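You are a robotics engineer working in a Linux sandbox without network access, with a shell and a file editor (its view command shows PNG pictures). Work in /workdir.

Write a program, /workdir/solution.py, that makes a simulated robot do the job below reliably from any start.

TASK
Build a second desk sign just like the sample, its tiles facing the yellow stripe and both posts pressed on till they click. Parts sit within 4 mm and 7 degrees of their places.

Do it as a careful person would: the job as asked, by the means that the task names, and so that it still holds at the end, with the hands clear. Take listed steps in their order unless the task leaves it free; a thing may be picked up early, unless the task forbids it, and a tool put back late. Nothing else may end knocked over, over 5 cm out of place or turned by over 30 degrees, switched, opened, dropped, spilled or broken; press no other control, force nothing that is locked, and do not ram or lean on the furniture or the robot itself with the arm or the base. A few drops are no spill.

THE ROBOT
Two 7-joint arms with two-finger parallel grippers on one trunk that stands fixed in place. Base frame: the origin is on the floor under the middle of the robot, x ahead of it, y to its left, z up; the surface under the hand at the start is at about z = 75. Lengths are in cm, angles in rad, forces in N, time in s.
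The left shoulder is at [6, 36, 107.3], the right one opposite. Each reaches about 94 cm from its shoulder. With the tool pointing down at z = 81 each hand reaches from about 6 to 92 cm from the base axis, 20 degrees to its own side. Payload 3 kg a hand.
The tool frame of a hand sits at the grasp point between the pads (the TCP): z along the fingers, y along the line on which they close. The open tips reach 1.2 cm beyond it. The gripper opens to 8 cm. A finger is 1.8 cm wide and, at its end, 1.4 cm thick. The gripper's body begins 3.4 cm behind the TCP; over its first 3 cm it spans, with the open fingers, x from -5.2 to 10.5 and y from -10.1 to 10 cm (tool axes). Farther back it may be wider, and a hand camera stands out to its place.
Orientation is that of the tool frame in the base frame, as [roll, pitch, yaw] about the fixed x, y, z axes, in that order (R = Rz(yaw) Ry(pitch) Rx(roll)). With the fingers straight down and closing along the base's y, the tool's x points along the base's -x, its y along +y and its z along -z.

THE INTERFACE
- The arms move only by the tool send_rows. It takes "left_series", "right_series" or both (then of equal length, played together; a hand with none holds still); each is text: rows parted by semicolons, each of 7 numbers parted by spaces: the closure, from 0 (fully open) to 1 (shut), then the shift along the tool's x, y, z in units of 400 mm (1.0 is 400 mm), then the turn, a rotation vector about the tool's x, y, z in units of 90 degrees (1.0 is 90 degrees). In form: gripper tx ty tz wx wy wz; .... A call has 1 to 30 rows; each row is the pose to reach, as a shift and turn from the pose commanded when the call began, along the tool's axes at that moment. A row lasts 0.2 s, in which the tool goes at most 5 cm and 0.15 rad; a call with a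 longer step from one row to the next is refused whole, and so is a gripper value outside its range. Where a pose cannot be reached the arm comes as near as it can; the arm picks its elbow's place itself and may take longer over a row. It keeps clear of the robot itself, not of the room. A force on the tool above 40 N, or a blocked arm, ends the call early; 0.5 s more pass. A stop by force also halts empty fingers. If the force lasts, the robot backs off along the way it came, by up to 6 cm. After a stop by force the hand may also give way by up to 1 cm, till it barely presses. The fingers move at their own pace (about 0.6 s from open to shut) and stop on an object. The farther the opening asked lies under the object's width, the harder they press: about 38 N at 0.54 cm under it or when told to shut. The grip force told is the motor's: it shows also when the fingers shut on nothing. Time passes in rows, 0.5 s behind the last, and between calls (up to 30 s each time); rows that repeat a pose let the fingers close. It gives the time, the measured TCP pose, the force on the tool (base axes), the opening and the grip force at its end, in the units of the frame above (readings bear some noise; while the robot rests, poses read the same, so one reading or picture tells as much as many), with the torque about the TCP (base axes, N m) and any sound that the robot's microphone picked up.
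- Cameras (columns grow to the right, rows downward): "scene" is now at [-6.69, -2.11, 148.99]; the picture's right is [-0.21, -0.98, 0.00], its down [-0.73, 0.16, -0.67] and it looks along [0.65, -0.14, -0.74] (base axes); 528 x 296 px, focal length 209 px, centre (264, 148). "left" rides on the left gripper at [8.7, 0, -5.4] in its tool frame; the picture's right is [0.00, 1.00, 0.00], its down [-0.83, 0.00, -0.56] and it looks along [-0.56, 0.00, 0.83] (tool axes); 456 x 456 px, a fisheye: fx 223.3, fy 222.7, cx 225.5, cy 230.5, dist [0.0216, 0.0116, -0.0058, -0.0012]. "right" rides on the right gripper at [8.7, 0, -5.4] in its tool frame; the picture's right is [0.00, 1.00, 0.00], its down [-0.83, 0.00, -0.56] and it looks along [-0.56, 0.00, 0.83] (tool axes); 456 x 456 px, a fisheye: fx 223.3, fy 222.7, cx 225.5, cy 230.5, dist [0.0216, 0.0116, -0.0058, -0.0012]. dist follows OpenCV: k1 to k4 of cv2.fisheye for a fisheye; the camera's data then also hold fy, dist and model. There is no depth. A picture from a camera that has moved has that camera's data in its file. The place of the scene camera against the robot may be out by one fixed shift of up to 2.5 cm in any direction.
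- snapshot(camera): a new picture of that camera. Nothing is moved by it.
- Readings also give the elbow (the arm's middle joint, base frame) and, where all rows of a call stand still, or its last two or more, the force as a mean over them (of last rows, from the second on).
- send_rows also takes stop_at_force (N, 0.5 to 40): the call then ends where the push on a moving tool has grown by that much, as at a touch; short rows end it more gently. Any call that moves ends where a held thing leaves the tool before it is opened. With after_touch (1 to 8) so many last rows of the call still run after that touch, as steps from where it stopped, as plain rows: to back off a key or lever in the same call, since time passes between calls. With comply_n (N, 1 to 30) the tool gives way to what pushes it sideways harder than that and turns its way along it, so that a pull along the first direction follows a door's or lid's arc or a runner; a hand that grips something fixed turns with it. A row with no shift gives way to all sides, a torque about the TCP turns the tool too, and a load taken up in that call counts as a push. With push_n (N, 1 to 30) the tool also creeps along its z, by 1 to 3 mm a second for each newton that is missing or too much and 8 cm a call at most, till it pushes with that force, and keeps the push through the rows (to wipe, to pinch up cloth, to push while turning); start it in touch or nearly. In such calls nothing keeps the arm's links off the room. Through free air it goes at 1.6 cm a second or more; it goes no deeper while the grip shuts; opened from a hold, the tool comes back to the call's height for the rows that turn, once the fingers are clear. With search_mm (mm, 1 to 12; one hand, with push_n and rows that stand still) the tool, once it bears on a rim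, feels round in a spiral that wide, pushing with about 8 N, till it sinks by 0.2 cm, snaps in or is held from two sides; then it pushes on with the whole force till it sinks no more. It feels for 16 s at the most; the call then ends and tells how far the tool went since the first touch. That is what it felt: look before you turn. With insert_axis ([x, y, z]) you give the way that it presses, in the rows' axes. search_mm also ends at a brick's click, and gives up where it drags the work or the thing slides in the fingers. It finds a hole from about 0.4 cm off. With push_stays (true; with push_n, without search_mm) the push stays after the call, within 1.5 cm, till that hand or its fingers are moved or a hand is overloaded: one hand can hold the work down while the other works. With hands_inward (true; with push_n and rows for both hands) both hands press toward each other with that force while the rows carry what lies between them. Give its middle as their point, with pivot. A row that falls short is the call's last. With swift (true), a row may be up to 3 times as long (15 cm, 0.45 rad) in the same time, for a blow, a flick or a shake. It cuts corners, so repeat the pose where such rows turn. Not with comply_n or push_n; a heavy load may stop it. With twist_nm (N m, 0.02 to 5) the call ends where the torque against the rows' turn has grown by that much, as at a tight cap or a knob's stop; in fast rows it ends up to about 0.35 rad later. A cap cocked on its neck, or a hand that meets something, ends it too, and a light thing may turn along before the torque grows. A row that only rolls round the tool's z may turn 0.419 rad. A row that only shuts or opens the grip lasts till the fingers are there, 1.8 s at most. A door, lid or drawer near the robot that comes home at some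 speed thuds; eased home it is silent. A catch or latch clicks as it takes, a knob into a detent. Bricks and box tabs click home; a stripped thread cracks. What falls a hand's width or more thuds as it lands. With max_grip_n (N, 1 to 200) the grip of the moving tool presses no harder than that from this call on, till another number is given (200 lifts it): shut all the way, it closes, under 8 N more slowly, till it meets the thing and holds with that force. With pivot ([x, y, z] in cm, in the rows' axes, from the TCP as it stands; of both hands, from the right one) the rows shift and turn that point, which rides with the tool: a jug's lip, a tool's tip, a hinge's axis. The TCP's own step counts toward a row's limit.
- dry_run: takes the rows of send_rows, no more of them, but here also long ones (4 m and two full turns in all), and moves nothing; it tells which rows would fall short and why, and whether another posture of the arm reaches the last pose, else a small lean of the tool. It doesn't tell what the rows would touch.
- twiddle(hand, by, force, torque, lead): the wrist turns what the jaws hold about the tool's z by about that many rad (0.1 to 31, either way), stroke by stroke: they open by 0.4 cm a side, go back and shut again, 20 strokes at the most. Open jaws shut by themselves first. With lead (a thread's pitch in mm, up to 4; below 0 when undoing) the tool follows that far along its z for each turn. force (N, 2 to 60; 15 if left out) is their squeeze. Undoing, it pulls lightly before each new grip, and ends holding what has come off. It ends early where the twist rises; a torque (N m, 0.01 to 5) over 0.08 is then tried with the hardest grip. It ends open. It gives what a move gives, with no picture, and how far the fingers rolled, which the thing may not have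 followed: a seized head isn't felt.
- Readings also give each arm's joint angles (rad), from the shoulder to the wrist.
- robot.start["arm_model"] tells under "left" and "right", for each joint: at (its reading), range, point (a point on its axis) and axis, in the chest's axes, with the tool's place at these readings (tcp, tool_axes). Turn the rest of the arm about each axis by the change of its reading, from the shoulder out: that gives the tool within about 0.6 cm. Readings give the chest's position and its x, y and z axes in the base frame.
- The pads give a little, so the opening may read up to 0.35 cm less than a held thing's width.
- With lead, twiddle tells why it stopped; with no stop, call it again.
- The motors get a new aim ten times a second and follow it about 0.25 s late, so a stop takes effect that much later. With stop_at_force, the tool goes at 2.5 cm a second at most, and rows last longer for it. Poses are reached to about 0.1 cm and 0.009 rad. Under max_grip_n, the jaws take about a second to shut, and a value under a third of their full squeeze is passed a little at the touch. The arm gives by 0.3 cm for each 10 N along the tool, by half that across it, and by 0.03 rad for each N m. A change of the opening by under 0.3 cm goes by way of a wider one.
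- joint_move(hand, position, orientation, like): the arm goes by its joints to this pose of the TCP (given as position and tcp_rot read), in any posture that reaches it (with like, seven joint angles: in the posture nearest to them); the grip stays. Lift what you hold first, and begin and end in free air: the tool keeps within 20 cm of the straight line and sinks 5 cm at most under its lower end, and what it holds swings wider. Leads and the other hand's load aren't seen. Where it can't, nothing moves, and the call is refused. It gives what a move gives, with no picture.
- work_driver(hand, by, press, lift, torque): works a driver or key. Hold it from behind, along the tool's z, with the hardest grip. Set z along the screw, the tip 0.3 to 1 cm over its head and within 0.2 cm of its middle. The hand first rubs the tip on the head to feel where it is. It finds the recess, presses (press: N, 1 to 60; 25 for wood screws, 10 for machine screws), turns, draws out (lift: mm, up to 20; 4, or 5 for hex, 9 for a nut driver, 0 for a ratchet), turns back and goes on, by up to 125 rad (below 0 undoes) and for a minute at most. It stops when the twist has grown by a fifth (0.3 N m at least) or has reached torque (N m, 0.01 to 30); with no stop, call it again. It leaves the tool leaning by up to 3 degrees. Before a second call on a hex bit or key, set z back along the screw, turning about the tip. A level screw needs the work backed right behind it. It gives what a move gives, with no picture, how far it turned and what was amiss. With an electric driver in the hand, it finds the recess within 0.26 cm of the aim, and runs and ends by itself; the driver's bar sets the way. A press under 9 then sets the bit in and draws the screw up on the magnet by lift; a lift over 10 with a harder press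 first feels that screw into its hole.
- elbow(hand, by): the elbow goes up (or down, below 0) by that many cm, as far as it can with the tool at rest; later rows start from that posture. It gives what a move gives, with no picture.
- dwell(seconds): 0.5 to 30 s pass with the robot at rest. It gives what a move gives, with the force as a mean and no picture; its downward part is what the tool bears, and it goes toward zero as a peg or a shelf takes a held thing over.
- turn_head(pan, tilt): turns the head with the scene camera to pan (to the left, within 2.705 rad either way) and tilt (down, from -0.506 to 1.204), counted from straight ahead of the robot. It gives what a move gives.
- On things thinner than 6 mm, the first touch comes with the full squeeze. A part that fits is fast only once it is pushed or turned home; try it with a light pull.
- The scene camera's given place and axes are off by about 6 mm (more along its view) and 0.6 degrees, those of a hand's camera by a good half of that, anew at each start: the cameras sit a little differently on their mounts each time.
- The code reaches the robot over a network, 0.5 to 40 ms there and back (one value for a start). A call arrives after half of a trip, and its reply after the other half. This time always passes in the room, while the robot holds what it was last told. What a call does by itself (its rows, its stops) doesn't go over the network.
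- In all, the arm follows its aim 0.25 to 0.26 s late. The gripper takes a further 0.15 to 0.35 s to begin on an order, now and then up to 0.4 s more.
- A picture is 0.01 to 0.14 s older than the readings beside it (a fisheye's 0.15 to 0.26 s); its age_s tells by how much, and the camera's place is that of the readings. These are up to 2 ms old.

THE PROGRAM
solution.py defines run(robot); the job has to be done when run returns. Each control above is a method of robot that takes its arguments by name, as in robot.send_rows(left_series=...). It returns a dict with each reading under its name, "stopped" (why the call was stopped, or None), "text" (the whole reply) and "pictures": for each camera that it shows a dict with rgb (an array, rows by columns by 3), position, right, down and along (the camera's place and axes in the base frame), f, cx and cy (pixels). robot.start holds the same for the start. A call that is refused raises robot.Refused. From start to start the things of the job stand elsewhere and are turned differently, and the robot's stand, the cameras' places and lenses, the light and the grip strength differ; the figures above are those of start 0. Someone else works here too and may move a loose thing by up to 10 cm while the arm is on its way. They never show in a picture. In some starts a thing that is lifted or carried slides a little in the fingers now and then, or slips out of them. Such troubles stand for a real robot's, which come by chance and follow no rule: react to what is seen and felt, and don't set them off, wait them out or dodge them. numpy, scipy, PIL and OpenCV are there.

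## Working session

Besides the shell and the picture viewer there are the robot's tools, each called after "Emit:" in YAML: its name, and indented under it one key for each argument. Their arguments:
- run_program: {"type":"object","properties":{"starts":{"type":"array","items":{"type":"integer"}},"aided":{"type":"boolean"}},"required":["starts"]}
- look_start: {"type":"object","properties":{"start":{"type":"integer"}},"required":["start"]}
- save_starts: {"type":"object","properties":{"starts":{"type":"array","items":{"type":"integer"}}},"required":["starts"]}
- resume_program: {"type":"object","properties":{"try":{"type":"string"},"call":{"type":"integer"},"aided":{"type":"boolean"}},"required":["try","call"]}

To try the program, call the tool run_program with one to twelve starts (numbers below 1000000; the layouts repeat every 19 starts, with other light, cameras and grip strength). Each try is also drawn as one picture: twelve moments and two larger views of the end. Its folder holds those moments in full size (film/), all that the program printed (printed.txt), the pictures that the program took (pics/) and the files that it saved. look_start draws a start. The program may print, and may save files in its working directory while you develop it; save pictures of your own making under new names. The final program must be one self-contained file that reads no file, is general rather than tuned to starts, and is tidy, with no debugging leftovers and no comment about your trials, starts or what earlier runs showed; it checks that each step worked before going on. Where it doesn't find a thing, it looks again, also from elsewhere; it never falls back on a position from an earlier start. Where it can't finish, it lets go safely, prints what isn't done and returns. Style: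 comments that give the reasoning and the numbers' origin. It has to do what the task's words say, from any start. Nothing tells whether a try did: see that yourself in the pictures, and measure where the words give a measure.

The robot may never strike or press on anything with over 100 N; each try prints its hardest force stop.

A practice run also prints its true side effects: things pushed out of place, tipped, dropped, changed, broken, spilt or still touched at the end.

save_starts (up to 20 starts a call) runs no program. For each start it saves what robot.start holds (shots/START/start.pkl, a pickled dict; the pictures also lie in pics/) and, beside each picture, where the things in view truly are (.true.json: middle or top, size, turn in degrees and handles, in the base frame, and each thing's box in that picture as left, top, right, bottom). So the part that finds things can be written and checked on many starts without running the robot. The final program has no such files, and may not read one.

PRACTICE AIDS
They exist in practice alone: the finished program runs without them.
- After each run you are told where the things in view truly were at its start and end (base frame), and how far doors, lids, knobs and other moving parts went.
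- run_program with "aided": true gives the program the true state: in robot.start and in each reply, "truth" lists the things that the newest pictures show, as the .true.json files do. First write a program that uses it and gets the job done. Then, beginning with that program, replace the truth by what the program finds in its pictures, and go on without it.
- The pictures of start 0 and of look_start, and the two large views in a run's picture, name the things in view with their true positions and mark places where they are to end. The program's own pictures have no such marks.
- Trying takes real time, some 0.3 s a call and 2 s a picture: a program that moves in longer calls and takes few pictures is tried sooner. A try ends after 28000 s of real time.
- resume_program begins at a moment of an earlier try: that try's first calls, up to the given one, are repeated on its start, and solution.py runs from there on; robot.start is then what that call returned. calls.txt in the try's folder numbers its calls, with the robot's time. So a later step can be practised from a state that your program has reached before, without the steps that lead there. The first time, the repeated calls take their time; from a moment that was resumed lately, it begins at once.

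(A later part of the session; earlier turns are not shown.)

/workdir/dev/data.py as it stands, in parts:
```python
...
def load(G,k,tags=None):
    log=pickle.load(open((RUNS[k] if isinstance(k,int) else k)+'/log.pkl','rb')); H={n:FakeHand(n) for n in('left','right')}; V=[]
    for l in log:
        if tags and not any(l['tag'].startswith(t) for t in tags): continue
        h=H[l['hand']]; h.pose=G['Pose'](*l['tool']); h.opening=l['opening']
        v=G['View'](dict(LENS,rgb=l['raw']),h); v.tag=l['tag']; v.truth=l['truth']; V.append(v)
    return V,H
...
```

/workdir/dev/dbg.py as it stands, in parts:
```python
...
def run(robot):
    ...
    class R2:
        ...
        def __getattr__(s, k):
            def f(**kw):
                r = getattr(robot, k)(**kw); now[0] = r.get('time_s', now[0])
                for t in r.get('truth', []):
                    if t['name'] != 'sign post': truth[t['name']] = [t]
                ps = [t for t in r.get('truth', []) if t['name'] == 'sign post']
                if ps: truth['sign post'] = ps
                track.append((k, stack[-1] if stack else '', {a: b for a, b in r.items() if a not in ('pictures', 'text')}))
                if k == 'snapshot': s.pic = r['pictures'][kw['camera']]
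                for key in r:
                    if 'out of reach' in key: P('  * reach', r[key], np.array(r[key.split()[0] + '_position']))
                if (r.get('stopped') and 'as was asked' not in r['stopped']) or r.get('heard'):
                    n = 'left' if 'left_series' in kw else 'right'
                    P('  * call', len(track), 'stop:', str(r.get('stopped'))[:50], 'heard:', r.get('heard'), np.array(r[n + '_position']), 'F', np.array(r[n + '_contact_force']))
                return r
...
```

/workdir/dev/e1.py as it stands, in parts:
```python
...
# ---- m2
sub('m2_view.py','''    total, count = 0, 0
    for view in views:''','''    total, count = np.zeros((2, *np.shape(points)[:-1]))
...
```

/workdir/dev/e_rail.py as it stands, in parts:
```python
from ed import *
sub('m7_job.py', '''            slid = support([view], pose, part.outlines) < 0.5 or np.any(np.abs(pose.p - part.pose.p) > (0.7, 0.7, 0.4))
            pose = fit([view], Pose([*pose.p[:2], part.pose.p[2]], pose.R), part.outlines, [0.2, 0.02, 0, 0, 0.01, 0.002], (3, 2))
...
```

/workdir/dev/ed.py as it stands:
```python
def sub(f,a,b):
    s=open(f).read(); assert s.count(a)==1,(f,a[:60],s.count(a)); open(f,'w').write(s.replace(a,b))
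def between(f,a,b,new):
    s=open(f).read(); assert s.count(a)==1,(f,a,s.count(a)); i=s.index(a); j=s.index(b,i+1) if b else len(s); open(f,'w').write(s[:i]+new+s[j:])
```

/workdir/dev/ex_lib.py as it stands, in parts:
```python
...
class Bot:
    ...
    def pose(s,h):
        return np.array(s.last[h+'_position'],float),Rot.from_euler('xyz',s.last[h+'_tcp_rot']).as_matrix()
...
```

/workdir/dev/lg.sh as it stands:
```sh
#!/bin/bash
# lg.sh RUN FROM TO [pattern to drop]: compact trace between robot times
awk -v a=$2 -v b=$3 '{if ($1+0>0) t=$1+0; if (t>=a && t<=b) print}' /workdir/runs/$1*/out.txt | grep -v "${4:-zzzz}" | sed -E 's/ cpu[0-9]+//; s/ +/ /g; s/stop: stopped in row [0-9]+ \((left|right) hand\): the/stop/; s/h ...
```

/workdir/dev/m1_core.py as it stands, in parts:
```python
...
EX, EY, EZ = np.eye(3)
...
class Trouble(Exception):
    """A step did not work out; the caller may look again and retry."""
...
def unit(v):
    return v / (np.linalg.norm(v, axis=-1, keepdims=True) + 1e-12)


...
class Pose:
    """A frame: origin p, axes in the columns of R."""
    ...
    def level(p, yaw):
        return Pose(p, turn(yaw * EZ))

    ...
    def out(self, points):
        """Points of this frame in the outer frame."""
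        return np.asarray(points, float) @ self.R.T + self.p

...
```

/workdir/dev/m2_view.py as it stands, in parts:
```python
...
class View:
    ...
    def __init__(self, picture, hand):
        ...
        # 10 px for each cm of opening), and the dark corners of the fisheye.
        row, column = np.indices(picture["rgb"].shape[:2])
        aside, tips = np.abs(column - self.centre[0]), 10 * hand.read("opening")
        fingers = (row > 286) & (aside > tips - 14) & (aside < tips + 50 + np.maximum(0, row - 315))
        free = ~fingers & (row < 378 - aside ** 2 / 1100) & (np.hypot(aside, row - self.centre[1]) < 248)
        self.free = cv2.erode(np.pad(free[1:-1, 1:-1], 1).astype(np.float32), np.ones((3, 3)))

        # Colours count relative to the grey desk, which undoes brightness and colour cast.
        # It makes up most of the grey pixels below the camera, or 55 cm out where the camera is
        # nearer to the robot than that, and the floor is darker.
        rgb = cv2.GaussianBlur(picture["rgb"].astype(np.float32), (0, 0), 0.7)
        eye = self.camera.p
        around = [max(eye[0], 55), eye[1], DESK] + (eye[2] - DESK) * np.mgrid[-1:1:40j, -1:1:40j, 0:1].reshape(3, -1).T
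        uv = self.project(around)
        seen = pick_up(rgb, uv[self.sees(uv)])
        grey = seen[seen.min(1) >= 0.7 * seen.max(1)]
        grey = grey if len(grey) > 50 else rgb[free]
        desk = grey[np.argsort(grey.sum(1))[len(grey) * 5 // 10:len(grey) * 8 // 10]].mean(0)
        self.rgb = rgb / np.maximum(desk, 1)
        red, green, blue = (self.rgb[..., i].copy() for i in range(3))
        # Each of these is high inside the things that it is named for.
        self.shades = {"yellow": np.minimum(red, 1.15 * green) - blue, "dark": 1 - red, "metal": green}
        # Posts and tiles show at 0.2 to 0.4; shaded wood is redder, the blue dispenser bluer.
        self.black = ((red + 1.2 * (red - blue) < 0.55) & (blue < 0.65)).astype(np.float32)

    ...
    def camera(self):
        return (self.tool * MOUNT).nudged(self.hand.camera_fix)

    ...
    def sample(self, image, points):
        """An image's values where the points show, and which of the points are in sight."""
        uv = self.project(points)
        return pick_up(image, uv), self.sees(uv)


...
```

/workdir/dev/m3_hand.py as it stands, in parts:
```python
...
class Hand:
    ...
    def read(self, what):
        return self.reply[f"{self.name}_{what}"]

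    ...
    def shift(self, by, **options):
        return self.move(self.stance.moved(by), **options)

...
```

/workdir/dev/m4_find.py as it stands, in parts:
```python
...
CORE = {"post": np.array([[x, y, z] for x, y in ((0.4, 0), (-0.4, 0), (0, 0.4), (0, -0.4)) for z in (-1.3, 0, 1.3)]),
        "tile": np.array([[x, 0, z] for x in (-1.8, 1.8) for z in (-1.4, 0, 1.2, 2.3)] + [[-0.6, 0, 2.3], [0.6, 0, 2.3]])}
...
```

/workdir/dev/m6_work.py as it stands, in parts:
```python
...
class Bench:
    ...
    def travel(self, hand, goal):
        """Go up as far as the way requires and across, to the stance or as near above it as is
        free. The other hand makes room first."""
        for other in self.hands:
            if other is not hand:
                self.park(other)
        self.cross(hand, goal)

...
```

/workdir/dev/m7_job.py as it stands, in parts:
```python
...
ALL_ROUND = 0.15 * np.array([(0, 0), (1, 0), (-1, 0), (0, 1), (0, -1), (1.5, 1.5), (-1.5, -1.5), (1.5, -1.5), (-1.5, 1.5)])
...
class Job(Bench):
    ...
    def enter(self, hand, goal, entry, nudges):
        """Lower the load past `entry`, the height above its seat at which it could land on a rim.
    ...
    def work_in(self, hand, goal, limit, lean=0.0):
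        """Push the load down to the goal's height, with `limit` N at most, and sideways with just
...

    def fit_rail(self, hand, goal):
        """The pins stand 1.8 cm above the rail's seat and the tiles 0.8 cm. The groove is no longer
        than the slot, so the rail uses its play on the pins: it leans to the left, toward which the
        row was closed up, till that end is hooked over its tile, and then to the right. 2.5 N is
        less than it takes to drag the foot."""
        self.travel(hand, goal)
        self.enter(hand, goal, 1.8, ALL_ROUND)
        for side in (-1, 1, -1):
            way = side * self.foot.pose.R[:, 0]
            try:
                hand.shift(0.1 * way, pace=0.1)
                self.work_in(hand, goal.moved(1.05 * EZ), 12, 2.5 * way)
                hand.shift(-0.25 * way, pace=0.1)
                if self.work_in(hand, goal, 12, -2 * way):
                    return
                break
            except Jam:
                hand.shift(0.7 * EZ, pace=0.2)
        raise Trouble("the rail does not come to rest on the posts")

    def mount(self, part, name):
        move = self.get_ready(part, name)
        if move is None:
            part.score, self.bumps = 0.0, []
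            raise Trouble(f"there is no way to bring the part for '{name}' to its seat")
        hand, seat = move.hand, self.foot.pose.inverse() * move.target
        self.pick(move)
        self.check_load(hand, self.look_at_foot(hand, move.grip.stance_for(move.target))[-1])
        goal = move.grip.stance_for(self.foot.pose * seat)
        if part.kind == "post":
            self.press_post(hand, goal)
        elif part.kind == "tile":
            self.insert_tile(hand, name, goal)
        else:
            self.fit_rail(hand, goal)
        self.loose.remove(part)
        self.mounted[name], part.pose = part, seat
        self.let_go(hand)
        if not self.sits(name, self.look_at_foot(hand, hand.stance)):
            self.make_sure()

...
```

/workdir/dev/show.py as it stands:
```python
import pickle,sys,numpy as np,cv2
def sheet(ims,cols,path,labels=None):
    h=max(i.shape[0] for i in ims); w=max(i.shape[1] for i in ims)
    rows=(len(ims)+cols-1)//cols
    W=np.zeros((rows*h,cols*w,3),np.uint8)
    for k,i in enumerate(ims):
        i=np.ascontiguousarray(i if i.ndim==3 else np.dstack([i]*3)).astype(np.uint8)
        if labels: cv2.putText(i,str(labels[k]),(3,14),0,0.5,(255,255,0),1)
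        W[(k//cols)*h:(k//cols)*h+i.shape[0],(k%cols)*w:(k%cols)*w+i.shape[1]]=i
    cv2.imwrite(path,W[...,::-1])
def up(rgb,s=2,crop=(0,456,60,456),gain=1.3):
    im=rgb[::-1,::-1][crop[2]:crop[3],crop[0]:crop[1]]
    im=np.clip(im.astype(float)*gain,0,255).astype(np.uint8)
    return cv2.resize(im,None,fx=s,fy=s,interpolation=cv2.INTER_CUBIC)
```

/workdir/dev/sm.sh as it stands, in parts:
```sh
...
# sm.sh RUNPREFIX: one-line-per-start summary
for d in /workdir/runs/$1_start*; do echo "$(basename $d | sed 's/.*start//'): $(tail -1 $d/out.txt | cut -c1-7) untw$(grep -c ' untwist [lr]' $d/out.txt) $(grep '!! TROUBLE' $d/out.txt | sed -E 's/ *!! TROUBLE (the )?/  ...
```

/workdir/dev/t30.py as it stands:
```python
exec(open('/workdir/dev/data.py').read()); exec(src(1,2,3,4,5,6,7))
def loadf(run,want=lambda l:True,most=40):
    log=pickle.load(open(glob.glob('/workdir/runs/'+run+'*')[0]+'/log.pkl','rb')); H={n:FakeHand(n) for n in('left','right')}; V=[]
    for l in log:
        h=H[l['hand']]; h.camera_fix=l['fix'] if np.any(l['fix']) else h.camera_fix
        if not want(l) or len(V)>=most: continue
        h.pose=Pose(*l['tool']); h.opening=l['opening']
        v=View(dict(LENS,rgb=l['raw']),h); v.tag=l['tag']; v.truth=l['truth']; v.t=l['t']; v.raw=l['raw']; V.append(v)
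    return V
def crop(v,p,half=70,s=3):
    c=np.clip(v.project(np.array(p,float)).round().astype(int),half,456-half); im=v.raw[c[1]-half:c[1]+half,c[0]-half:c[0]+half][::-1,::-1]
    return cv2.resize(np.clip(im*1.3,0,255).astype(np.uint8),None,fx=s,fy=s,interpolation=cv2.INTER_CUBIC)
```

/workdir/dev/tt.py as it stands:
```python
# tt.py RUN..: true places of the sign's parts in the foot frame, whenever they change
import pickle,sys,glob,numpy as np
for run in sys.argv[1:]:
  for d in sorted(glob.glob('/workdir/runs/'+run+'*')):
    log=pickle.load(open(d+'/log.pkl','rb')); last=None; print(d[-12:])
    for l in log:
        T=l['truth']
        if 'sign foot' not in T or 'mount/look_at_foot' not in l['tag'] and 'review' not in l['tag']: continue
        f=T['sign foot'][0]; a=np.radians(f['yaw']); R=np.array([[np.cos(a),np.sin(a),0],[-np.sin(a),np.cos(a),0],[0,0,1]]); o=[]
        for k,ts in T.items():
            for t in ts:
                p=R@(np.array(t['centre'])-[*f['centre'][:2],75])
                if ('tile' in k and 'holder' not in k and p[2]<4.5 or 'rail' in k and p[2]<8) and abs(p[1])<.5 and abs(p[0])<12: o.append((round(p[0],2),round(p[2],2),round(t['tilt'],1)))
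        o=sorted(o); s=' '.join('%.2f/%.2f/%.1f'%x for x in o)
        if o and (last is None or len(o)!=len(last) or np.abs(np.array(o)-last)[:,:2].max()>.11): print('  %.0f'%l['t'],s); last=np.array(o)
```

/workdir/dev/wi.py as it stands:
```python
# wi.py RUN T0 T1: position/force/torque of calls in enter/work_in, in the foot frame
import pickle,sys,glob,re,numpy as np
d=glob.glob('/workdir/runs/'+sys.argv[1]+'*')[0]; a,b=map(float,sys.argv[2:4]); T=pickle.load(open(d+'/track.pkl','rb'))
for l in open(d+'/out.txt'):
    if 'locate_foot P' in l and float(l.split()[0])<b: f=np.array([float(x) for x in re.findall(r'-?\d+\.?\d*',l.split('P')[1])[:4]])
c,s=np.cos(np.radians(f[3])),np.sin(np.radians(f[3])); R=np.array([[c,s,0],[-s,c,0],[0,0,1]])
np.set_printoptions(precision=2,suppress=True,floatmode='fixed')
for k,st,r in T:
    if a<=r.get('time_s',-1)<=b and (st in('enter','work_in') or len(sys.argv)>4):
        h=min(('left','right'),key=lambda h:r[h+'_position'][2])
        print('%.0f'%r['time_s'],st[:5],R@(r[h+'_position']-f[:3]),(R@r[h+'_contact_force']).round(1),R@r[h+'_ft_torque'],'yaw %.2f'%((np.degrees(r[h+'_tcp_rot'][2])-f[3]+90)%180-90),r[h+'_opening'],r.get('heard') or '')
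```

```bash
cd /workdir/dev; cat > t40.py <<'EOF'
exec(open('t30.py').read())
from show import *
V=loadf('020_start120',lambda l:l['t']<90,20)
ims=[]
for v in V[:4]+V[-4:]:
    im=np.clip(v.raw*1.0,0,255).astype(np.uint8); b=np.dstack([v.black*255]*3).astype(np.uint8)
    if len(ims)<8: ims+= [im,b]
sheet(ims,4,'/tmp/a.png')
t=V[0].truth['number three tile'][0]
for v in V:
    P=Pose.level(t['centre'],np.radians(t['yaw']))
    rgb,s=v.sample(v.rgb,P.out(CORE['tile']))
    if s.all(): print(v.hand.name,v.camera.p.round(0),np.median(rgb,0).round(2),v.sample(v.black,P.out(CORE['tile']))[0].mean().round(2), (v.raw[200:260,200:260].reshape(-1,3)/v.rgb[200:260,200:260].reshape(-1,3)).mean(0).round())
EOF
python t40.py
```

```text
left [ 53.  28. 110.] [0.47 0.57 0.89] 0.13 [67. 77. 70.]
left [ 68.  25. 110.] [0.27 0.31 0.42] 0.6 [68. 77. 67.]
left [ 66.   8. 110.] [0.31 0.34 0.45] 0.6 [61. 68. 58.]
left [ 52.  11. 110.] [0.51 0.63 0.97] 0.28 [74. 83. 74.]
right [ 66.  -9. 110.] [0.33 0.27 0.23] 1.0 [127. 114. 104.]
right [36. 10. 94.] [0.26 0.25 0.35] 1.0 [126. 113. 102.]
right [33. -2. 91.] [0.26 0.24 0.32] 1.0 [117. 105.  94.]
right [44.  4. 94.] [0.37 0.36 0.46] 0.84 [117. 105.  95.]
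left [37.  5. 94.] [0.3  0.4  0.79] 0.24 [64. 71. 59.]
left [31. 16. 91.] [0.25 0.35 0.72] 0.2 [59. 64. 52.]
left [44.  7. 96.] [0.35 0.46 0.8 ] 0.45 [71. 78. 65.]
```

View /tmp/a.png

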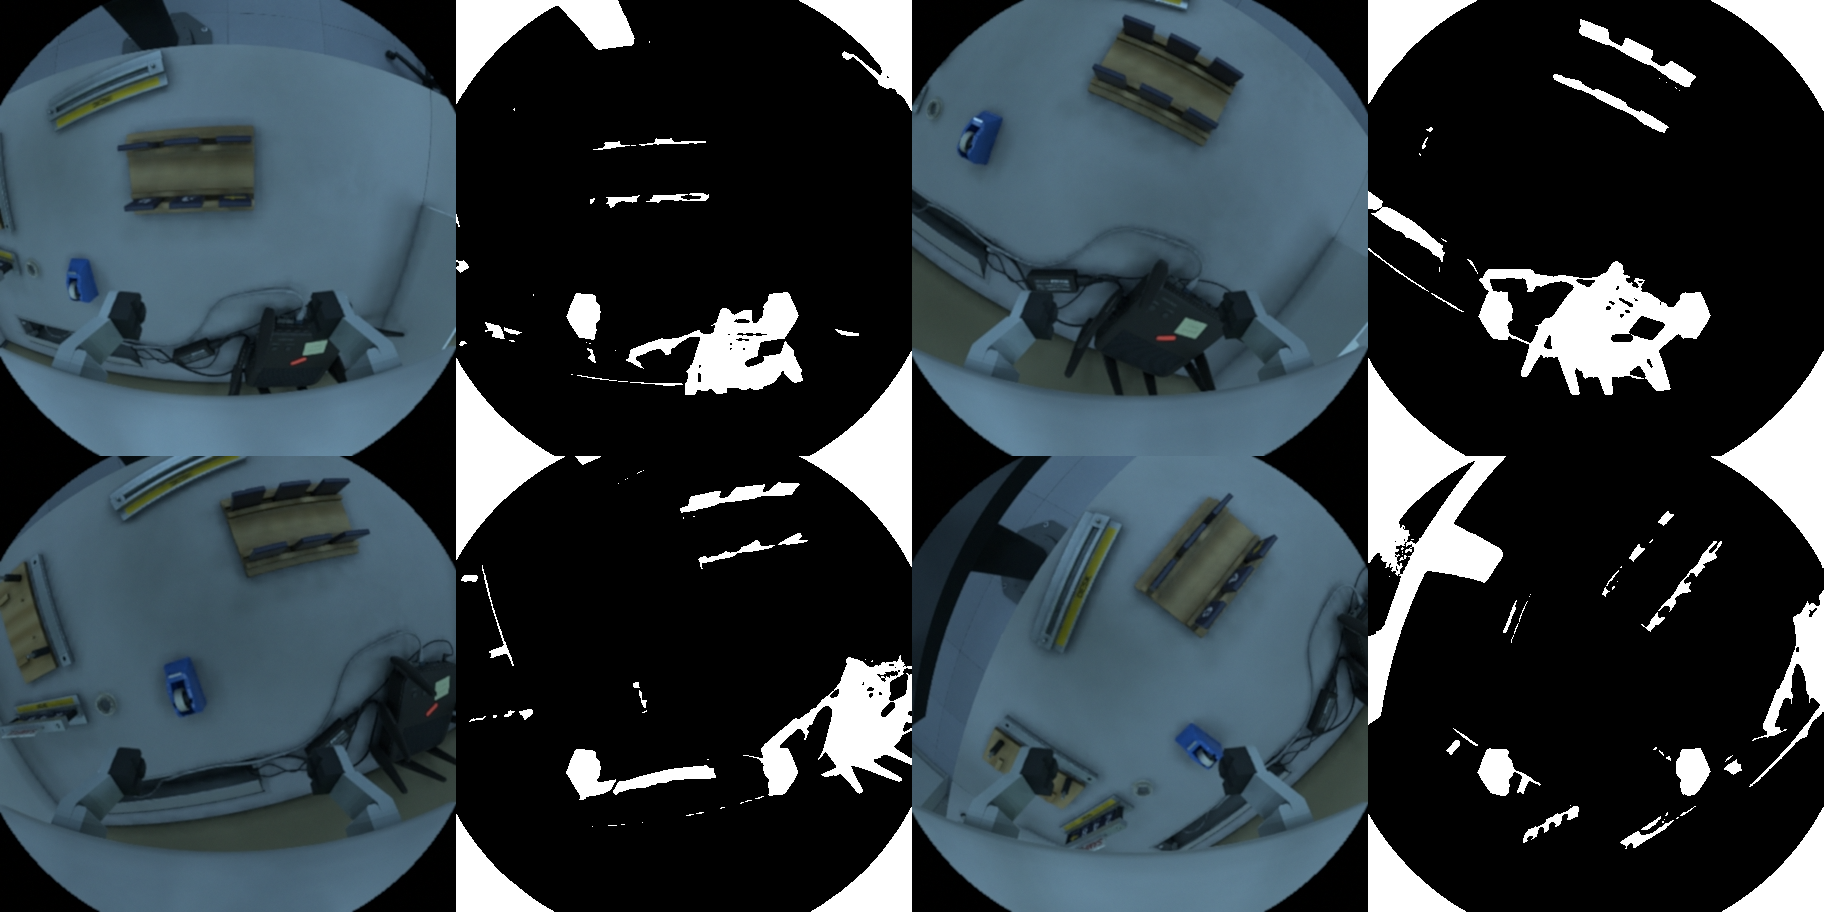

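```bash
cd /workdir/dev; cat > t41.py <<'EOF'
exec(open('t30.py').read())
for d in sorted(glob.glob('/workdir/runs/020_*'))+sorted(glob.glob('/workdir/runs/017_*'))[:6]:
    log=pickle.load(open(d+'/log.pkl','rb')); o=[]
    for n in('left','right'):
        L=[l for l in log if l['hand']==n]
        body=np.array([np.median(l['raw'][405:440,170:290].reshape(-1,3),0) for l in L]); c=body/body[:,1:2]
        mid=np.array([np.median(l['raw'][100:280,80:380].reshape(-1,3),0) for l in L if 'overview' in l['tag']]); m=np.median(mid,0); 
        r=c/(m/m[1])
        o.append('%s desk %s body G %d..%d  R %.2f..%.2f B %.2f..%.2f'%(n[0],m.astype(int),body[:,1].min(),body[:,1].max(),r[:,0].min(),r[:,0].max(),r[:,2].min(),r[:,2].max()))
    print(d[-3:],' | '.join(o))
EOF
python t41.py
```

```text
113 l desk [125 113 105] body G 83..131  R 0.96..0.99 B 0.92..1.04 | r desk [148 124 113] body G 74..129  R 0.96..1.03 B 0.92..1.02
114 l desk [129 119 106] body G 92..127  R 0.97..1.00 B 0.88..1.05 | r desk [135 124 117] body G 88..147  R 0.97..1.00 B 0.89..1.04
115 l desk [138 127 116] body G 85..138  R 0.96..1.00 B 0.90..1.04 | r desk [127 117 108] body G 79..144  R 0.95..1.00 B 0.86..1.05
116 l desk [84 72 67] body G 48..109  R 0.96..1.00 B 0.87..1.02 | r desk [90 84 81] body G 58..117  R 0.95..1.00 B 0.89..1.02
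117 l desk [125 111 103] body G 76..141  R 0.97..1.01 B 0.91..1.02 | r desk [123 107 100] body G 79..139  R 0.95..1.01 B 0.88..1.03
120 l desk [ 78 103 119] body G 72..129  R 0.98..1.00 B 0.93..1.03 | r desk [117 104  93] body G 64..124  R 0.97..1.00 B 0.93..1.04
121 l desk [134 121 118] body G 78..152  R 0.96..1.01 B 0.89..1.03 | r desk [149 135 131] body G 92..162  R 0.94..0.99 B 0.94..1.05
122 l desk [131 111  99] body G 73..136  R 0.96..1.00 B 0.91..1.03 | r desk [124 114 101] body G 77..128  R 0.94..1.00 B 0.99..1.09
125 l desk [119 107 103] body G 68..126  R 0.95..1.01 B 0.90..1.02 | r desk [99 86 79] body G 50..98  R 0.96..1.03 B 0.95..1.04
127 l desk [121 118 117] body G 68..129  R 0.97..1.00 B 0.95..1.01 | r desk [123 113 109] body G 81..132  R 0.95..1.02 B 0.95..1.03
128 l desk [125 112 106] body G 75..135  R 0.95..1.02 B 0.91..1.03 | r desk [105  96  90] body G 68..116  R 0.95..1.02 B 0.90..1.03
131 l desk [165 155 144] body G 104..182  R 0.96..0.99 B 0.93..1.02 | r desk [121 110 100] body G 65..124  R 0.94..1.00 B 0.93..1.03
100 l desk [111 106 105] body G 79..123  R 0.97..1.01 B 0.91..1.03 | r desk [116 107 102] body G 77..131  R 0.96..1.00 B 0.91..1.04
104 l desk [141 129 123] body G 97..146  R 0.97..1.01 B 0.91..1.02 | r desk [140 126 120] body G 108..150  R 0.94..0.99 B 0.91..1.03
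105 l desk [107  97  89] body G 70..115  R 0.96..1.00 B 0.85..1.04 | r desk [116 107  99] body G 76..132  R 0.93..0.99 B 0.92..1.04
106 l desk [106 105 103] body G 71..127  R 0.96..1.01 B 0.91..1.04 | r desk [101  93  89] body G 59..118  R 0.96..1.01 B 0.92..1.03
107 l desk [113 104 101] body G 59..100  R 0.97..1.01 B 0.91..1.00 | r desk [129 115 107] body G 70..120  R 0.97..1.03 B 0.94..1.04
109 l desk [168 148 137] body G 95..153  R 0.97..1.01 B 0.89..1.01 | r desk [157 138 124] body G 97..150  R 0.97..1.02 B 0.91..1.03
```

```bash
cd /workdir/dev; python tt.py 020_start113 020_start115 020_start117 020_start128| awk '/start/{print; next} NF>=5'; python wi.py 020_start113 797 858 | cut -c1-100 | sed -E 's/ +/ /g; s/work_ //; s/yaw.*//'
```

```text
020_start113
  751 -6.69/3.80/0.0 -2.26/3.80/0.0 2.16/3.80/0.0 6.69/3.80/0.0
  862 -6.60/3.80/0.0 -2.28/3.80/0.0 0.10/6.60/0.0 2.16/3.80/0.0 6.69/3.80/0.0
020_start115
  887 -6.77/3.80/0.0 -2.31/3.80/0.0 2.12/3.80/0.0 6.71/3.80/0.0
  1055 -6.58/3.80/0.0 -2.21/3.80/0.0 2.21/3.80/0.0 6.80/3.80/0.0
  1289 -6.67/3.80/0.0 -2.21/3.80/0.0 0.09/6.60/0.0 2.12/3.80/0.0 6.77/3.80/0.0
020_start117
  1358 -6.82/3.80/0.0 -2.31/3.80/0.0 2.11/3.80/0.0 6.62/3.80/0.0
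  1619 -6.61/3.80/0.0 -2.21/3.80/0.0 2.21/3.80/0.0 6.82/3.80/0.0
  1740 -6.72/3.80/0.0 -2.31/3.80/0.0 -0.01/6.60/0.0 2.10/3.80/0.0 6.71/3.80/0.0
020_start128
  777 -6.67/3.80/0.0 -2.21/3.80/0.0 2.15/3.80/0.0 6.67/3.80/0.0
  1105 -6.61/3.80/0.0 -2.25/3.80/0.0 0.00/6.60/0.0 2.21/3.80/0.0 6.67/3.80/0.0
799 [-0.08 0.01 8.60] [-0.30 -0.10 -1.40] [ 0.01 -0.01 -0.03] 
800 [-0.07 0.00 8.38] [ 0.20 -0.40 -1.70] [-0.02 -0.04 0.00] 
801 [-0.08 -0.00 8.32] [ 2.60 -0.40 -0.10] [-0.02 0.01 -0.02] 
802 [-0.13 0.03 8.13] [ 3.50 -0.70 -0.10] [ 0.00 0.00 -0.10] 
804 [-0.09 0.03 8.03] [ 3.00 -1.30 0.10] [-0.03 0.02 -0.09] 
805 [-0.10 0.02 7.94] [ 3.20 -0.60 1.50] [-0.01 -0.18 -0.02] 
806 [-0.10 -0.04 7.89] [2.90 0.30 1.90] [ 0.02 -0.20 -0.05] 
807 [-0.11 -0.07 7.72] [2.40 1.20 3.60] [ 0.00 -0.25 -0.10] 
808 [-0.10 -0.04 7.71] [2.90 0.20 1.00] [ 0.03 -0.24 -0.03] 
811 [0.02 0.06 7.69] [-1.30 -1.40 0.60] [-0.03 -0.19 -0.03] 
812 [0.02 0.04 7.69] [-2.70 0.10 6.20] [ 0.01 -0.21 -0.06] 
813 [ 0.02 -0.01 7.68] [-2.80 2.00 8.30] [ 0.04 -0.11 -0.11] 
814 [ 0.02 -0.03 7.68] [-2.90 1.70 10.30] [ 0.01 -0.13 -0.17] 
815 [ 0.02 -0.01 7.68] [-3.40 2.00 11.80] [ 0.06 -0.08 -0.08] 
816 [ 0.02 -0.01 7.68] [-2.90 0.40 12.00] [ 0.02 -0.09 -0.08] 
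817 [ 0.02 -0.01 7.68] [-2.70 0.90 11.10] [ 0.05 -0.08 -0.03] 
818 [0.02 0.01 7.69] [-1.80 0.30 4.90] [ 0.00 -0.16 0.05] 
823 [0.02 0.01 8.03] [-4.00 0.00 -1.10] [-0.00 0.09 -0.03] 
824 [0.03 0.03 7.72] [-0.90 -0.50 -0.30] [-0.03 0.04 -0.03] 
825 [0.03 0.02 7.71] [-0.80 0.60 -1.00] [-0.01 0.01 0.02] 
828 [-0.09 0.06 7.78] [ 2.70 -1.70 -0.80] [-0.05 0.01 -0.05] 
829 [-0.08 0.06 7.73] [ 3.80 -1.00 0.50] [ 0.02 -0.10 -0.09] 
830 [-0.09 -0.04 7.69] [0.70 1.40 5.60] [-0.01 -0.09 -0.03] 
831 [-0.09 -0.00 7.69] [ 1.00 -0.90 6.50] [-0.01 -0.13 0.05] 
832 [-0.09 -0.00 7.68] [-0.20 -1.20 8.70] [ 0.01 -0.08 0.04] 
834 [-0.08 -0.03 7.68] [-0.10 0.90 11.90] [ 0.06 -0.03 -0.01] 
835 [-0.08 -0.03 7.68] [ 0.30 0.70 11.50] [ 0.00 -0.05 0.02] 
836 [-0.09 0.01 7.68] [ 1.20 0.20 10.70] [-0.01 0.01 0.01] 
837 [-0.09 0.01 7.68] [ 2.00 1.10 10.70] [-0.01 0.04 0.05] 
838 [-0.10 0.03 7.70] [ 3.00 -1.90 5.70] [ 0.00 -0.04 0.06] 
842 [-0.23 0.17 7.81] [ 3.60 -0.10 -0.40] [0.01 0.08 0.00] 
844 [-0.23 0.17 7.79] [ 3.20 -0.70 -0.40] [0.04 0.01 0.01] 
846 [-0.08 0.11 7.76] [-3.00 -0.10 -0.60] [-0.01 0.08 0.03] 
848 [-0.09 0.05 7.56] [-2.40 -0.40 0.80] [-0.01 0.16 -0.04] 
849 [-0.07 0.07 7.50] [0.00 0.60 0.70] [-0.03 0.23 -0.01] 
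850 [-0.06 0.13 7.36] [-2.50 -0.70 -0.10] [0.02 0.29 0.07] 
851 [-0.04 0.11 7.30] [-3.10 0.70 2.70] [-0.01 0.23 0.05] 
852 [-0.05 0.11 7.29] [-2.20 -0.20 6.00] [0.01 0.22 0.05] 
853 [-0.04 0.10 7.29] [-5.80 3.10 8.00] [0.01 0.19 0.05] 
854 [-0.05 0.12 7.29] [-1.30 -1.10 7.40] [0.01 0.23 0.02] 
855 [-0.05 0.11 7.29] [-3.00 -0.30 12.00] [0.05 0.17 0.04] 
856 [-0.05 0.11 7.29] [-1.70 -1.10 4.80] [-0.01 0.10 0.05] 
```

```bash
cd /workdir/dev; cat > wr.py <<'EOF'
# wr.py RUN..: rail descents: x z Fx Fz Ty in the foot frame
import pickle,sys,glob,re,numpy as np
for run in sys.argv[1:]:
  for d in sorted(glob.glob('/workdir/runs/'+run+'*')):
    T=pickle.load(open(d+'/track.pkl','rb'))
    for l in open(d+'/out.txt'):
        if 'locate_foot P' in l: f=np.array([float(x) for x in re.findall(r'-?\d+\.?\d*',l.split('P')[1])[:4]])
        if ' enter ' in l and l.strip().endswith('1.80'):
            t0=float(l.split()[0]); h=l.split()[2]; g=np.array([float(x) for x in re.findall(r'-?\d+\.?\d*',l.split('S')[1])[:3]])
            c,s=np.cos(np.radians(f[3])),np.sin(np.radians(f[3])); R=np.array([[c,s,0],[-s,c,0],[0,0,1]]); o=[]; last=None
            for k,st,r in T:
                if r.get('time_s',-1)<t0: continue
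                if st not in('enter','work_in','mount'): break
                p=R@(r[h+'_position']-g); F=R@r[h+'_contact_force']; M=R@r[h+'_ft_torque']
                if p[2]>1.2: continue
                if st=='mount' : o.append('|')
                if last is None or abs(p[2]-last[2])>.06 or abs(p[0]-last[0])>.06: o.append('%.2f@%.2f(%.0f,%.0f,%d)'%(p[2],p[0],F[0],F[2],M[1]*100)); last=p
            print(d[-3:],int(t0),' '.join(o).replace('0.','.'))
EOF
python wr.py 020
```

```text
113 790 1.10@-.08(0,-2,-3) 1.04@-.09(3,-0,1) .85@-.14(3,-0,0) .75@-.10(3,0,2) .66@-.11(3,2,-17) .44@-.12(2,4,-24) | .44@-.01(-0,0,-20) | .80@-.01(-3,-2,-1) | .44@.02(-1,-0,4) | .50@-.09(1,-1,1) .41@-.10(1,6,-9) | .56@-.19(4,-4,-5) | .65@-.26(5,-3,-5) .53@-.24(4,-0,8) | .51@-.10(-2,-2,-3) .28@-.11(-2,1,16) .22@-.08(0,1,23) .08@-.08(-2,-0,29) .02@-.05(-3,3,22) |
114 578 1.02@-.06(1,-0,-3) .90@-.07(3,-1,-6) .74@-.07(2,-1,-5) .58@-.05(4,-0,-9) | .50@.01(-1,-1,3) .32@.05(0,-3,-2) .18@.09(-1,-1,-1) .06@.09(-0,-2,1) |
115 929 1.07@-.09(2,-1,-2) .92@-.09(1,-1,-6) .77@-.11(1,-1,-4) .71@-.08(0,1,-23) .63@-.11(3,1,-19) .56@-.08(3,2,-18) | .49@.00(0,3,-17) | .64@.04(-7,-3,-3) | .52@.11(-4,-0,17) | .53@.04(0,-2,-5) .49@-.02(3,11,-5) | .87@-.02(-0,-2,0) | .61@-.05(5,0,0) .50@-.03(3,1,0) | .48@.09(-1,3,4) | .66@.12(-3,-3,-7)
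115 1216 1.08@-.08(3,-1,-3) .95@-.08(3,-0,-3) .76@-.08(1,-1,0) .68@-.07(-0,0,-17) .60@-.09(5,2,-24) .43@-.10(-0,2,-18) | .46@.04(-4,0,-18) .39@.04(-2,5,-24) | .53@.11(-5,-4,0) | | .70@.03(0,-1,1) .54@.01(4,-1,3) .43@-.01(3,1,-8) | .53@.13(-4,-5,-3) | .76@.04(1,-1,-2) .60@-.02(1,-2,-1) .48@.02(1,-1,0) | .46@.11(-0,-2,0) .39@.13(-4,-1,15) .23@.14(-1,-1,22) .07@.16(-0,0,25) .01@.17(-0,4,20) |
116 971 1.09@-.21(3,-1,-9) .96@-.22(3,-1,-8) .86@-.24(4,-1,-13) .68@-.22(2,-1,-9) .56@-.21(1,-1,-6) | .45@-.08(-2,-1,0) .34@-.09(-3,-0,-4) .23@-.10(-3,1,-15) .06@-.08(-2,1,-20) -.01@-.08(-1,3,-17) |
117 1489 1.11@-.04(3,-0,2) .94@-.03(3,-1,4) .87@-.02(2,-0,0) .80@-.04(4,1,-20) .73@-.02(1,3,-28) .64@-.06(2,3,-33) .48@-.04(4,3,-25) | .44@.09(-1,2,-31) .38@.07(-2,12,-20) | .66@.07(-6,-4,-5) | .55@.13(-3,-0,17) | .52@.03(1,-2,0) .41@.00(2,1,-12) | .63@.02(0,-2,3) | .47@-.01(5,0,1) | .43@.11(-1,-0,-5) |
117 1665 1.20@-.24(2,-0,0) 1.08@-.23(3,1,-4) .97@-.24(3,-0,0) .78@-.25(4,-1,3) .68@-.23(1,1,-13) .58@-.24(3,3,-28) | .61@-.11(0,2,-26) .45@-.12(-1,3,-30) | .68@-.11(-4,-3,-6) | .46@-.12(-4,-1,14) | .53@-.19(0,-2,0) .44@-.23(3,-0,-6) | .74@-.18(1,-1,0) | .71@-.25(2,-2,0) .58@-.27(3,-1,5) | .55@-.11(-1,-2,1) .35@-.12(0,0,14) .29@-.10(-3,1,32) .10@-.09(-0,2,25) .00@-.09(1,2,25) |
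121 990 1.05@-.05(0,-1,0) .92@-.06(3,-1,-5) .79@-.06(4,-1,-8) .58@-.05(2,-1,-12) | .49@.08(-1,-2,1) .42@.09(-0,-1,2) .34@.10(-2,-0,-6) .19@.12(-4,-0,-4) .03@.11(-3,0,0) |
125 1630 1.15@-.04(5,-0,-4) .98@-.03(1,-1,4) .90@-.04(3,-0,-8) .67@-.03(3,-1,-4) .56@-.02(2,-0,-4) | .48@.15(0,-2,2) .36@.15(-2,-1,2) .30@.13(-2,-0,1) .21@.14(-3,0,6) .03@.16(-3,-0,32) |
127 624 1.07@.00(3,0,-9) .92@.03(3,-1,-11) .72@.01(4,-0,-4) .59@.02(-0,-2,0) | .56@.19(-3,-2,3) .48@.20(-3,-0,3) .31@.17(-2,-2,2) .15@.19(-3,-2,11) .04@.18(-1,-0,4) |
128 1051 1.09@-.07(3,-0,-15) .94@-.05(4,-1,-13) .80@-.06(4,-1,-14) .67@-.06(3,4,-35) .58@-.08(4,3,-42) | .56@.05(1,3,-37) .47@.06(-0,6,-40) | .56@.07(-4,-5,-13) | .62@.12(-6,-3,-7) .55@.13(-3,0,9) | .48@.04(0,-2,0) .41@.00(0,-0,4) .33@-.01(-0,1,22) .15@-.01(3,3,39) .00@-.01(1,6,19) |
131 918 1.17@-.07(1,-1,-4) 1.03@-.09(4,0,-9) .91@-.05(4,-1,-7) .84@-.09(4,1,-9) .64@-.09(4,-1,-9) .54@-.09(4,-1,-12) | .29@.07(-0,-2,0) .19@.07(-3,-2,-3) .09@.08(-2,-1,-6) .03@.08(1,4,-14) |
```

```bash
cd /workdir/dev; cat > e2.py <<'EOF'
from ed import *
between('m7_job.py','    def fit_rail','    def mount(','''    def fit_rail(self, hand, goal):
        """The pins stand 1.8 cm above the rail's seat. Its groove is no longer than the slot, so it
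        uses its play on the pins: it leans to the left, toward which the row was closed up. If the
        other end then lands on its tile, that end is lifted, or it would drag the tile along, and
        the rail leans the other way. 2.5 N is less than it takes to drag the foot."""
        self.travel(hand, goal)
        self.enter(hand, goal, 1.8, ALL_ROUND)
        for x in (-0.12, 0.25, -0.25, 0.25):
            way = x * self.foot.pose.R[:, 0]
            hand.shift(way, pace=0.1)
            try:
                if self.work_in(hand, goal, 12, 2.5 * unit(way)):
                    return
                break
            except Jam:
                hand.shift(0.7 * EZ, pace=0.2)
        raise Trouble("the rail does not come to rest on the posts")

''')
sub('m2_view.py','''        # It makes up most of the grey pixels below the camera, or 55 cm out where the camera is
        # nearer to the robot than that, and the floor is darker.
''','''        # It makes up most of the grey pixels below the camera, or 55 cm out where the camera is
        # nearer to the robot than that, and the floor is darker. Grey is the hue of the hand's body.
''')
sub('m2_view.py','''        grey = seen[seen.min(1) >= 0.7 * seen.max(1)]
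''','''        hue = seen / np.maximum(np.median(rgb[405:440, 170:290], axis=(0, 1)), 1)
        grey = seen[hue.min(1) >= 0.78 * hue.max(1)]
''')
EOF
python e2.py; python t40.py; W=250 ./lg.sh 020_start125 320 1300 '^ *post\|^ *sample\|^ *foot\|^ *rail\|work_in\|enter\|end_off\|place_f\|free_h\|sits\|^ *tile@\|locate_foot\|= survey' | head -90
```

```text
left [ 53.  28. 110.] [0.38 0.4  0.49] 1.0 [ 83. 110. 127.]
left [ 68.  25. 110.] [0.23 0.23 0.23] 1.0 [ 79. 105. 121.]
left [ 66.   8. 110.] [0.27 0.25 0.25] 1.0 [ 69.  93. 107.]
left [ 52.  11. 110.] [0.47 0.48 0.58] 1.0 [ 80. 107. 124.]
right [ 66.  -9. 110.] [0.33 0.27 0.24] 1.0 [127. 114. 104.]
right [36. 10. 94.] [0.26 0.25 0.35] 1.0 [127. 114. 103.]
right [33. -2. 91.] [0.26 0.24 0.32] 1.0 [117. 105.  94.]
right [44.  4. 94.] [0.37 0.36 0.46] 0.84 [117. 105.  95.]
left [37.  5. 94.] [0.23 0.26 0.37] 1.0 [ 82. 110. 126.]
left [31. 16. 91.] [0.19 0.21 0.31] 1.0 [ 79. 106. 121.]
left [44.  7. 96.] [0.35 0.38 0.47] 0.89 [ 71.  96. 111.]
 323.2 = search tile r2.5: tile@[67.35 25.1 79.] y94 up[0. 0. 1.] s0.59
 323.2 = examine tile[tile 2]@[67.35 25.1 79.] y-86 up[0. 0. 1.] s0.59 prints 0.73 0.54 0.73 0.70 *0.99
 323.2 pick Move(mount left S[67.35 25.1 80.4] y94 p0.33 w0.8 o2.6 -> S[57.44 -2.36 80.2] y-72 p0.33 c1.9)
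 339.8 = pick opening 0.71
 341.4 !! TROUBLE the tile slipped out of the left hand
 342.1 * call 209 stop held thing left  [67.38 25.03 88.75] F [-0.3 0.2 -0.7]
 347.0 survey 1
 422.7 = search tile r16: tile@[64.61 26.44 77.12] y101 up[-0.04 0.97 0.23] s0.72
 tile[tile 3]@[58.41 31.05 79.] y-87 up[0. 0. 1.] s0.96
 tile[tile 4]@[66.76 31.63 79.] y-87 up[0. 0. 1.] s0.98
 tile[tile 2]@[64.61 26.44 77.12] y101 up[-0.04 0.97 0.23] s0.72
 422.7 mount tile[tile 2]@[64.61 26.44 77.12] y101 up[-0.04 0.97 0.23] s0.72 tile 2
 443.8 = search tile r2.5: tile@[64.33 26.32 77.19] y104 up[0.02 0.96 0.3] s0.36
 443.8 !! TROUBLE a tile is not where it was seen
 449.7 survey 2
 525.7 = search tile r16: tile@[64.61 26.43 77.1] y101 up[-0.03 0.97 0.24] s0.72
 tile[tile 3]@[58.41 31.05 79.] y-87 up[0. 0. 1.] s0.96
 tile[tile 4]@[66.76 31.63 79.] y-87 up[0. 0. 1.] s0.98
 tile[tile 2]@[64.61 26.43 77.1] y101 up[-0.03 0.97 0.24] s0.72
 525.7 mount tile[tile 2]@[64.61 26.43 77.1] y101 up[-0.03 0.97 0.24] s0.72 tile 2
 545.0 = search tile r2.5: 
 545.0 !! TROUBLE a tile is not where it was seen
 550.8 survey 3
 626.3 = search tile r16: tile@[64.61 26.43 77.12] y101 up[-0.06 0.97 0.22] s0.73
 tile[tile 3]@[58.41 31.05 79.] y-87 up[0. 0. 1.] s0.96
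 tile[tile 4]@[66.76 31.63 79.] y-87 up[0. 0. 1.] s0.98
 tile[tile 2]@[64.61 26.43 77.12] y101 up[-0.06 0.97 0.22] s0.73
 626.3 mount tile[tile 2]@[64.61 26.43 77.12] y101 up[-0.06 0.97 0.22] s0.73 tile 2
 647.0 = search tile r2.5: tile@[64.31 26.32 77.19] y105 up[0.01 0.95 0.31] s0.38
 647.0 = examine tile[tile 2]@[64.58 26.4 77.17] y101 up[-0.03 0.97 0.22] s0.43 prints 0.23 0.27 0.14 0.16 *0.24
 647.0 pick Move(put left S[64.58 26.4 78.35] y11 p-0.33 w4.4 o6.2 -> S[77.41 24.75 76.55] y-109 p-0.10 c7.6)
 662.8 = pick opening 4.30
 662.8 put_down left P[77.5 25. 75.4] y-19.3
 686.9 = search tile r2.5: tile@[77.45 24.9 75.4] y161 up[-0. 1. 0.] s0.78 | tile@[78.64 25.79 76.99] y-109 up[0.32 0.95 -0.02] s0.43
 686.9 = examine tile[tile 2]@[77.45 24.91 75.4] y-19 up[0. 1. -0.] s0.78 prints 0.00 0.00 0.00 0.00 *0.00
 686.9 pick Move(put left S[76.89 23.3 76.58] y-109 p0.87 w4.4 o6.2 -> S[82.28 21.16 79.5] y-79 p-0.70 c5.6)
 696.2 * call 378 stop force on the too  [77.24 23.49 78.7] F [0.4 -1. 0.3]
 696.2 !! TROUBLE the left arm was stopped: stopped in row 3 (left hand): the force on the tool passed its limit at 42 N (the readings are from after the stop); the commanded pose is now the measured one
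 704.5 survey 4
 tile[tile 3]@[58.41 31.05 79.] y-87 up[0. 0. 1.] s0.96
 tile[tile 4]@[66.76 31.63 79.] y-87 up[0. 0. 1.] s0.98
 tile[tile 2]@[77.45 24.91 75.4] y-19 up[0. 1. -0.] s0.78
 754.4 mount tile[tile 2]@[77.45 24.91 75.4] y-19 up[0. 1. -0.] s0.78 tile 2
 775.3 = search tile r2.5: tile@[77.47 24.91 75.4] y161 up[-0. 1. 0.] s0.79
 775.3 = examine tile[tile 2]@[77.47 24.91 75.4] y-19 up[0. 1. -0.] s0.79 prints 0.00 0.00 0.00 0.00 *0.00
 775.3 pick Move(put left S[76.9 23.31 76.58] y-109 p0.87 w4.4 o6.2 -> S[79.78 26.16 79.5] y-79 p-0.70 c5.5)
 784.6 * call 421 stop force on the too  [77.25 23.37 78.63] F [0. 0. 0.6]
 784.6 !! TROUBLE the left arm was stopped: stopped in row 3 (left hand): the force on the tool passed its limit at 41 N (the readings are from after the stop); the commanded pose is now the measured one
 793.0 survey 5
 tile[tile 3]@[58.41 31.05 79.] y-87 up[0. 0. 1.] s0.96
 tile[tile 4]@[66.76 31.63 79.] y-87 up[0. 0. 1.] s0.98
 tile[tile 2]@[77.47 24.91 75.4] y-19 up[0. 1. -0.] s0.79
 845.4 mount tile[tile 2]@[77.47 24.91 75.4] y-19 up[0. 1. -0.] s0.79 tile 2
 865.8 = search tile r2.5: tile@[77.48 24.88 75.4] y161 up[-0. 1. 0.] s0.80 | tile@[77. 26.38 77.01] y71 up[-0.25 0.97 -0.02] s0.37
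 865.8 = examine tile[tile 2]@[77.48 24.88 75.4] y-19 up[0. 1. -0.] s0.79 prints 0.00 0.00 0.00 0.00 *0.00
 865.8 pick Move(put left S[76.91 23.28 76.58] y-109 p0.87 w4.4 o6.2 -> S[79.78 26.16 79.5] y-79 p-0.70 c5.5)
 876.1 * call 465 stop force on the too  [77.21 23.35 78.41] F [-0.2 -1. 0.6]
 876.1 !! TROUBLE the left arm was stopped: stopped in row 2 (left hand): the force on the tool passed its limit at 51 N (the readings are from after the stop); the commanded pose is now the measured one
 884.4 survey 6
 tile[tile 3]@[58.41 31.05 79.] y-87 up[0. 0. 1.] s0.96
 tile[tile 4]@[66.76 31.63 79.] y-87 up[0. 0. 1.] s0.98
 tile[tile 2]@[77.48 24.88 75.4] y-19 up[0. 1. -0.] s0.79
 940.0 mount tile[tile 2]@[77.48 24.88 75.4] y-19 up[0. 1. -0.] s0.79 tile 2
 960.8 = search tile r2.5: tile@[77.44 24.91 75.4] y161 up[-0. 1. 0.] s0.70 | tile@[77.62 27.01 79.08] y60 up[-0.27 0.53 -0.8] s0.38
 960.8 = examine tile[tile 2]@[77.45 24.91 75.4] y-19 up[0. 1. -0.] s0.70 prints 0.00 0.00 0.00 0.00 *0.00
 960.8 pick Move(put left S[76.89 23.3 76.58] y-109 p0.87 w4.4 o6.2 -> S[65.9 8.27 79.5] y-139 p-0.70 c6.0)
 971.1 * call 509 stop force on the too  [77.05 23.21 78.3] F [-1. -0.1 -1.1]
 971.1 !! TROUBLE the left arm was stopped: stopped in row 2 (left hand): the force on the tool passed its limit at 49 N (the readings are from after the stop); the commanded pose is now the measured one
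 979.4 survey 7
 tile[tile 3]@[58.41 31.05 79.] y-87 up[0. 0. 1.] s0.96
 tile[tile 4]@[66.76 31.63 79.] y-87 up[0. 0. 1.] s0.98
 tile[tile 2]@[77.45 24.91 75.4] y-19 up[0. 1. -0.] s0.70
1031.0 mount tile[tile 2]@[77.45 24.91 75.4] y-19 up[0. 1. -0.] s0.70 tile 2
1040.5 untwist right
1044.6 = untwist [-0.22 0.22 -0.01 1.9 0.01 1.03 -0.24]
1055.3 = search tile r2.5: tile@[77.46 24.92 75.4] y161 up[-0. 1. 0.] s0.78 | tile@[76.3 26.6 76.95] y71 up[-0.36 0.93 0.05] s0.34
1055.3 = examine tile[tile 2]@[77.46 24.92 75.4] y-19 up[0. 1. -0.] s0.77 prints 0.00 0.00 0.00 0.00 *0.00
1055.3 pick Move(put left S[76.9 23.32 76.58] y-109 p0.87 w4.4 o6.2 -> S[79.78 26.16 79.5] y-79 p-0.70 c5.5)
1065.7 * call 554 stop force on the too  [77.16 23.25 78.21] F [0. -0.7 0.]
1065.7 !! TROUBLE the left arm was stopped: stopped in row 2 (left hand): the force on the tool passed its limit at 45 N (the readings are from after the stop); the commanded pose is now the measured one
1074.0 survey 8
 tile[tile 3]@[58.41 31.05 79.] y-87 up[0. 0. 1.] s0.96
 tile[tile 4]@[66.76 31.63 79.] y-87 up[0. 0. 1.] s0.98
 tile[tile 2]@[77.46 24.92 75.4] y-19 up[0. 1. -0.] s0.77
1126.2 mount tile[tile 2]@[77.46 24.92 75.4] y-19 up[0. 1. -0.] s0.77 tile 2
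1146.8 = search tile r2.5: tile@[77.46 24.91 75.4] y161 up[-0. 1. 0.] s0.79
1146.8 = examine tile[tile 2]@[77.46 24.91 75.4] y-19 up[0. 1. -0.] s0.79 prints 0.00 0.00 0.00 0.00 *0.00
1146.8 pick Move(put left S[76.9 23.31 76.58] y-109 p0.87 w4.4 o6.2 -> S[65.9 8.27 79.5] y-139 p-0.70 c6.0)
1158.3 !! TROUBLE the fingers met something on their way down
1166.6 survey 9
```

```bash
cd /workdir/dev; cat > t42.py <<'EOF'
exec(open('t30.py').read())
from show import *
V=loadf('020_start125',lambda l:l['t']<60 and 'overview' in l['tag'],8)
log=pickle.load(open(glob.glob('/workdir/runs/020_start125')[0]+'/log.pkl','rb'))
T=log[-1]['truth']
for k,ts in T.items():
    t=ts[0]
    if not any(w in k for w in('tile','sign','rail')): print(k,t.get('centre') or t.get('top'),t.get('size'),t.get('yaw'))
sheet([up(v.raw,2) for v in V[:2]],2,'/tmp/a.png')
EOF
python t42.py
```

```text
post holder [58.5, -25.0, 76.0] [11.0, 23.0, 2.0] -90.0
clear tape roll [80.1, -12.2, 75.6] [4.2, 4.2, 1.2] -90.0
front right aerial [87.1, 40.2, 82.1] None None
network plug [87.6, 47.8, 77.9] [1.4, 1.1, 3.0] -99.0
empty tape core [82.2, 3.4, 78.7] [3.5, 3.5, 1.2] 100.0
tape spindle [82.2, 3.7, 78.7] [2.6, 2.4, 3.0] 90.0
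highlighter [69.0, -70.0, 75.9] [12.2, 1.7, 1.7] -10.0
stapler [53.0, -70.0, 76.6] [15.0, 3.8, 3.2] -20.0
router power plug [89.7, 57.2, 77.7] [2.4, 1.0, 1.6] -99.0
sticky note [94.0, 51.4, 81.4] [4.7, 3.9, 0.0] -88.0
right aerial [96.0, 36.1, 82.4] None None
tape dispenser [81.2, 3.7, 77.6] [4.9, 9.0, 5.2] -90.0
stapler arm [53.1, -70.0, 79.1] None None
wi-fi button [93.1, 45.5, 81.4] None None
router power button [90.1, 54.4, 77.9] None None
tape end [77.7, -12.1, 75.6] None None
front left aerial [93.1, 65.3, 79.9] None None
network cable [96.1, 11.4, 74.5] None None
adapter lead plug [96.1, 32.3, 76.3] [2.1, 1.6, 4.6] -149.0
pairing button [92.8, 42.7, 81.4] None None
adapter cord [98.4, 30.2, 75.3] None None
power adapter [99.8, 26.1, 76.4] [9.6, 3.8, 2.9] -59.0
left aerial [100.3, 58.6, 83.5] None None
mains cord [101.9, 22.6, 74.6] None None
rear right aerial [104.6, 35.5, 82.6] None None
wireless router [99.2, 48.6, 78.2] [19.4, 20.4, 6.4] -99.0
```

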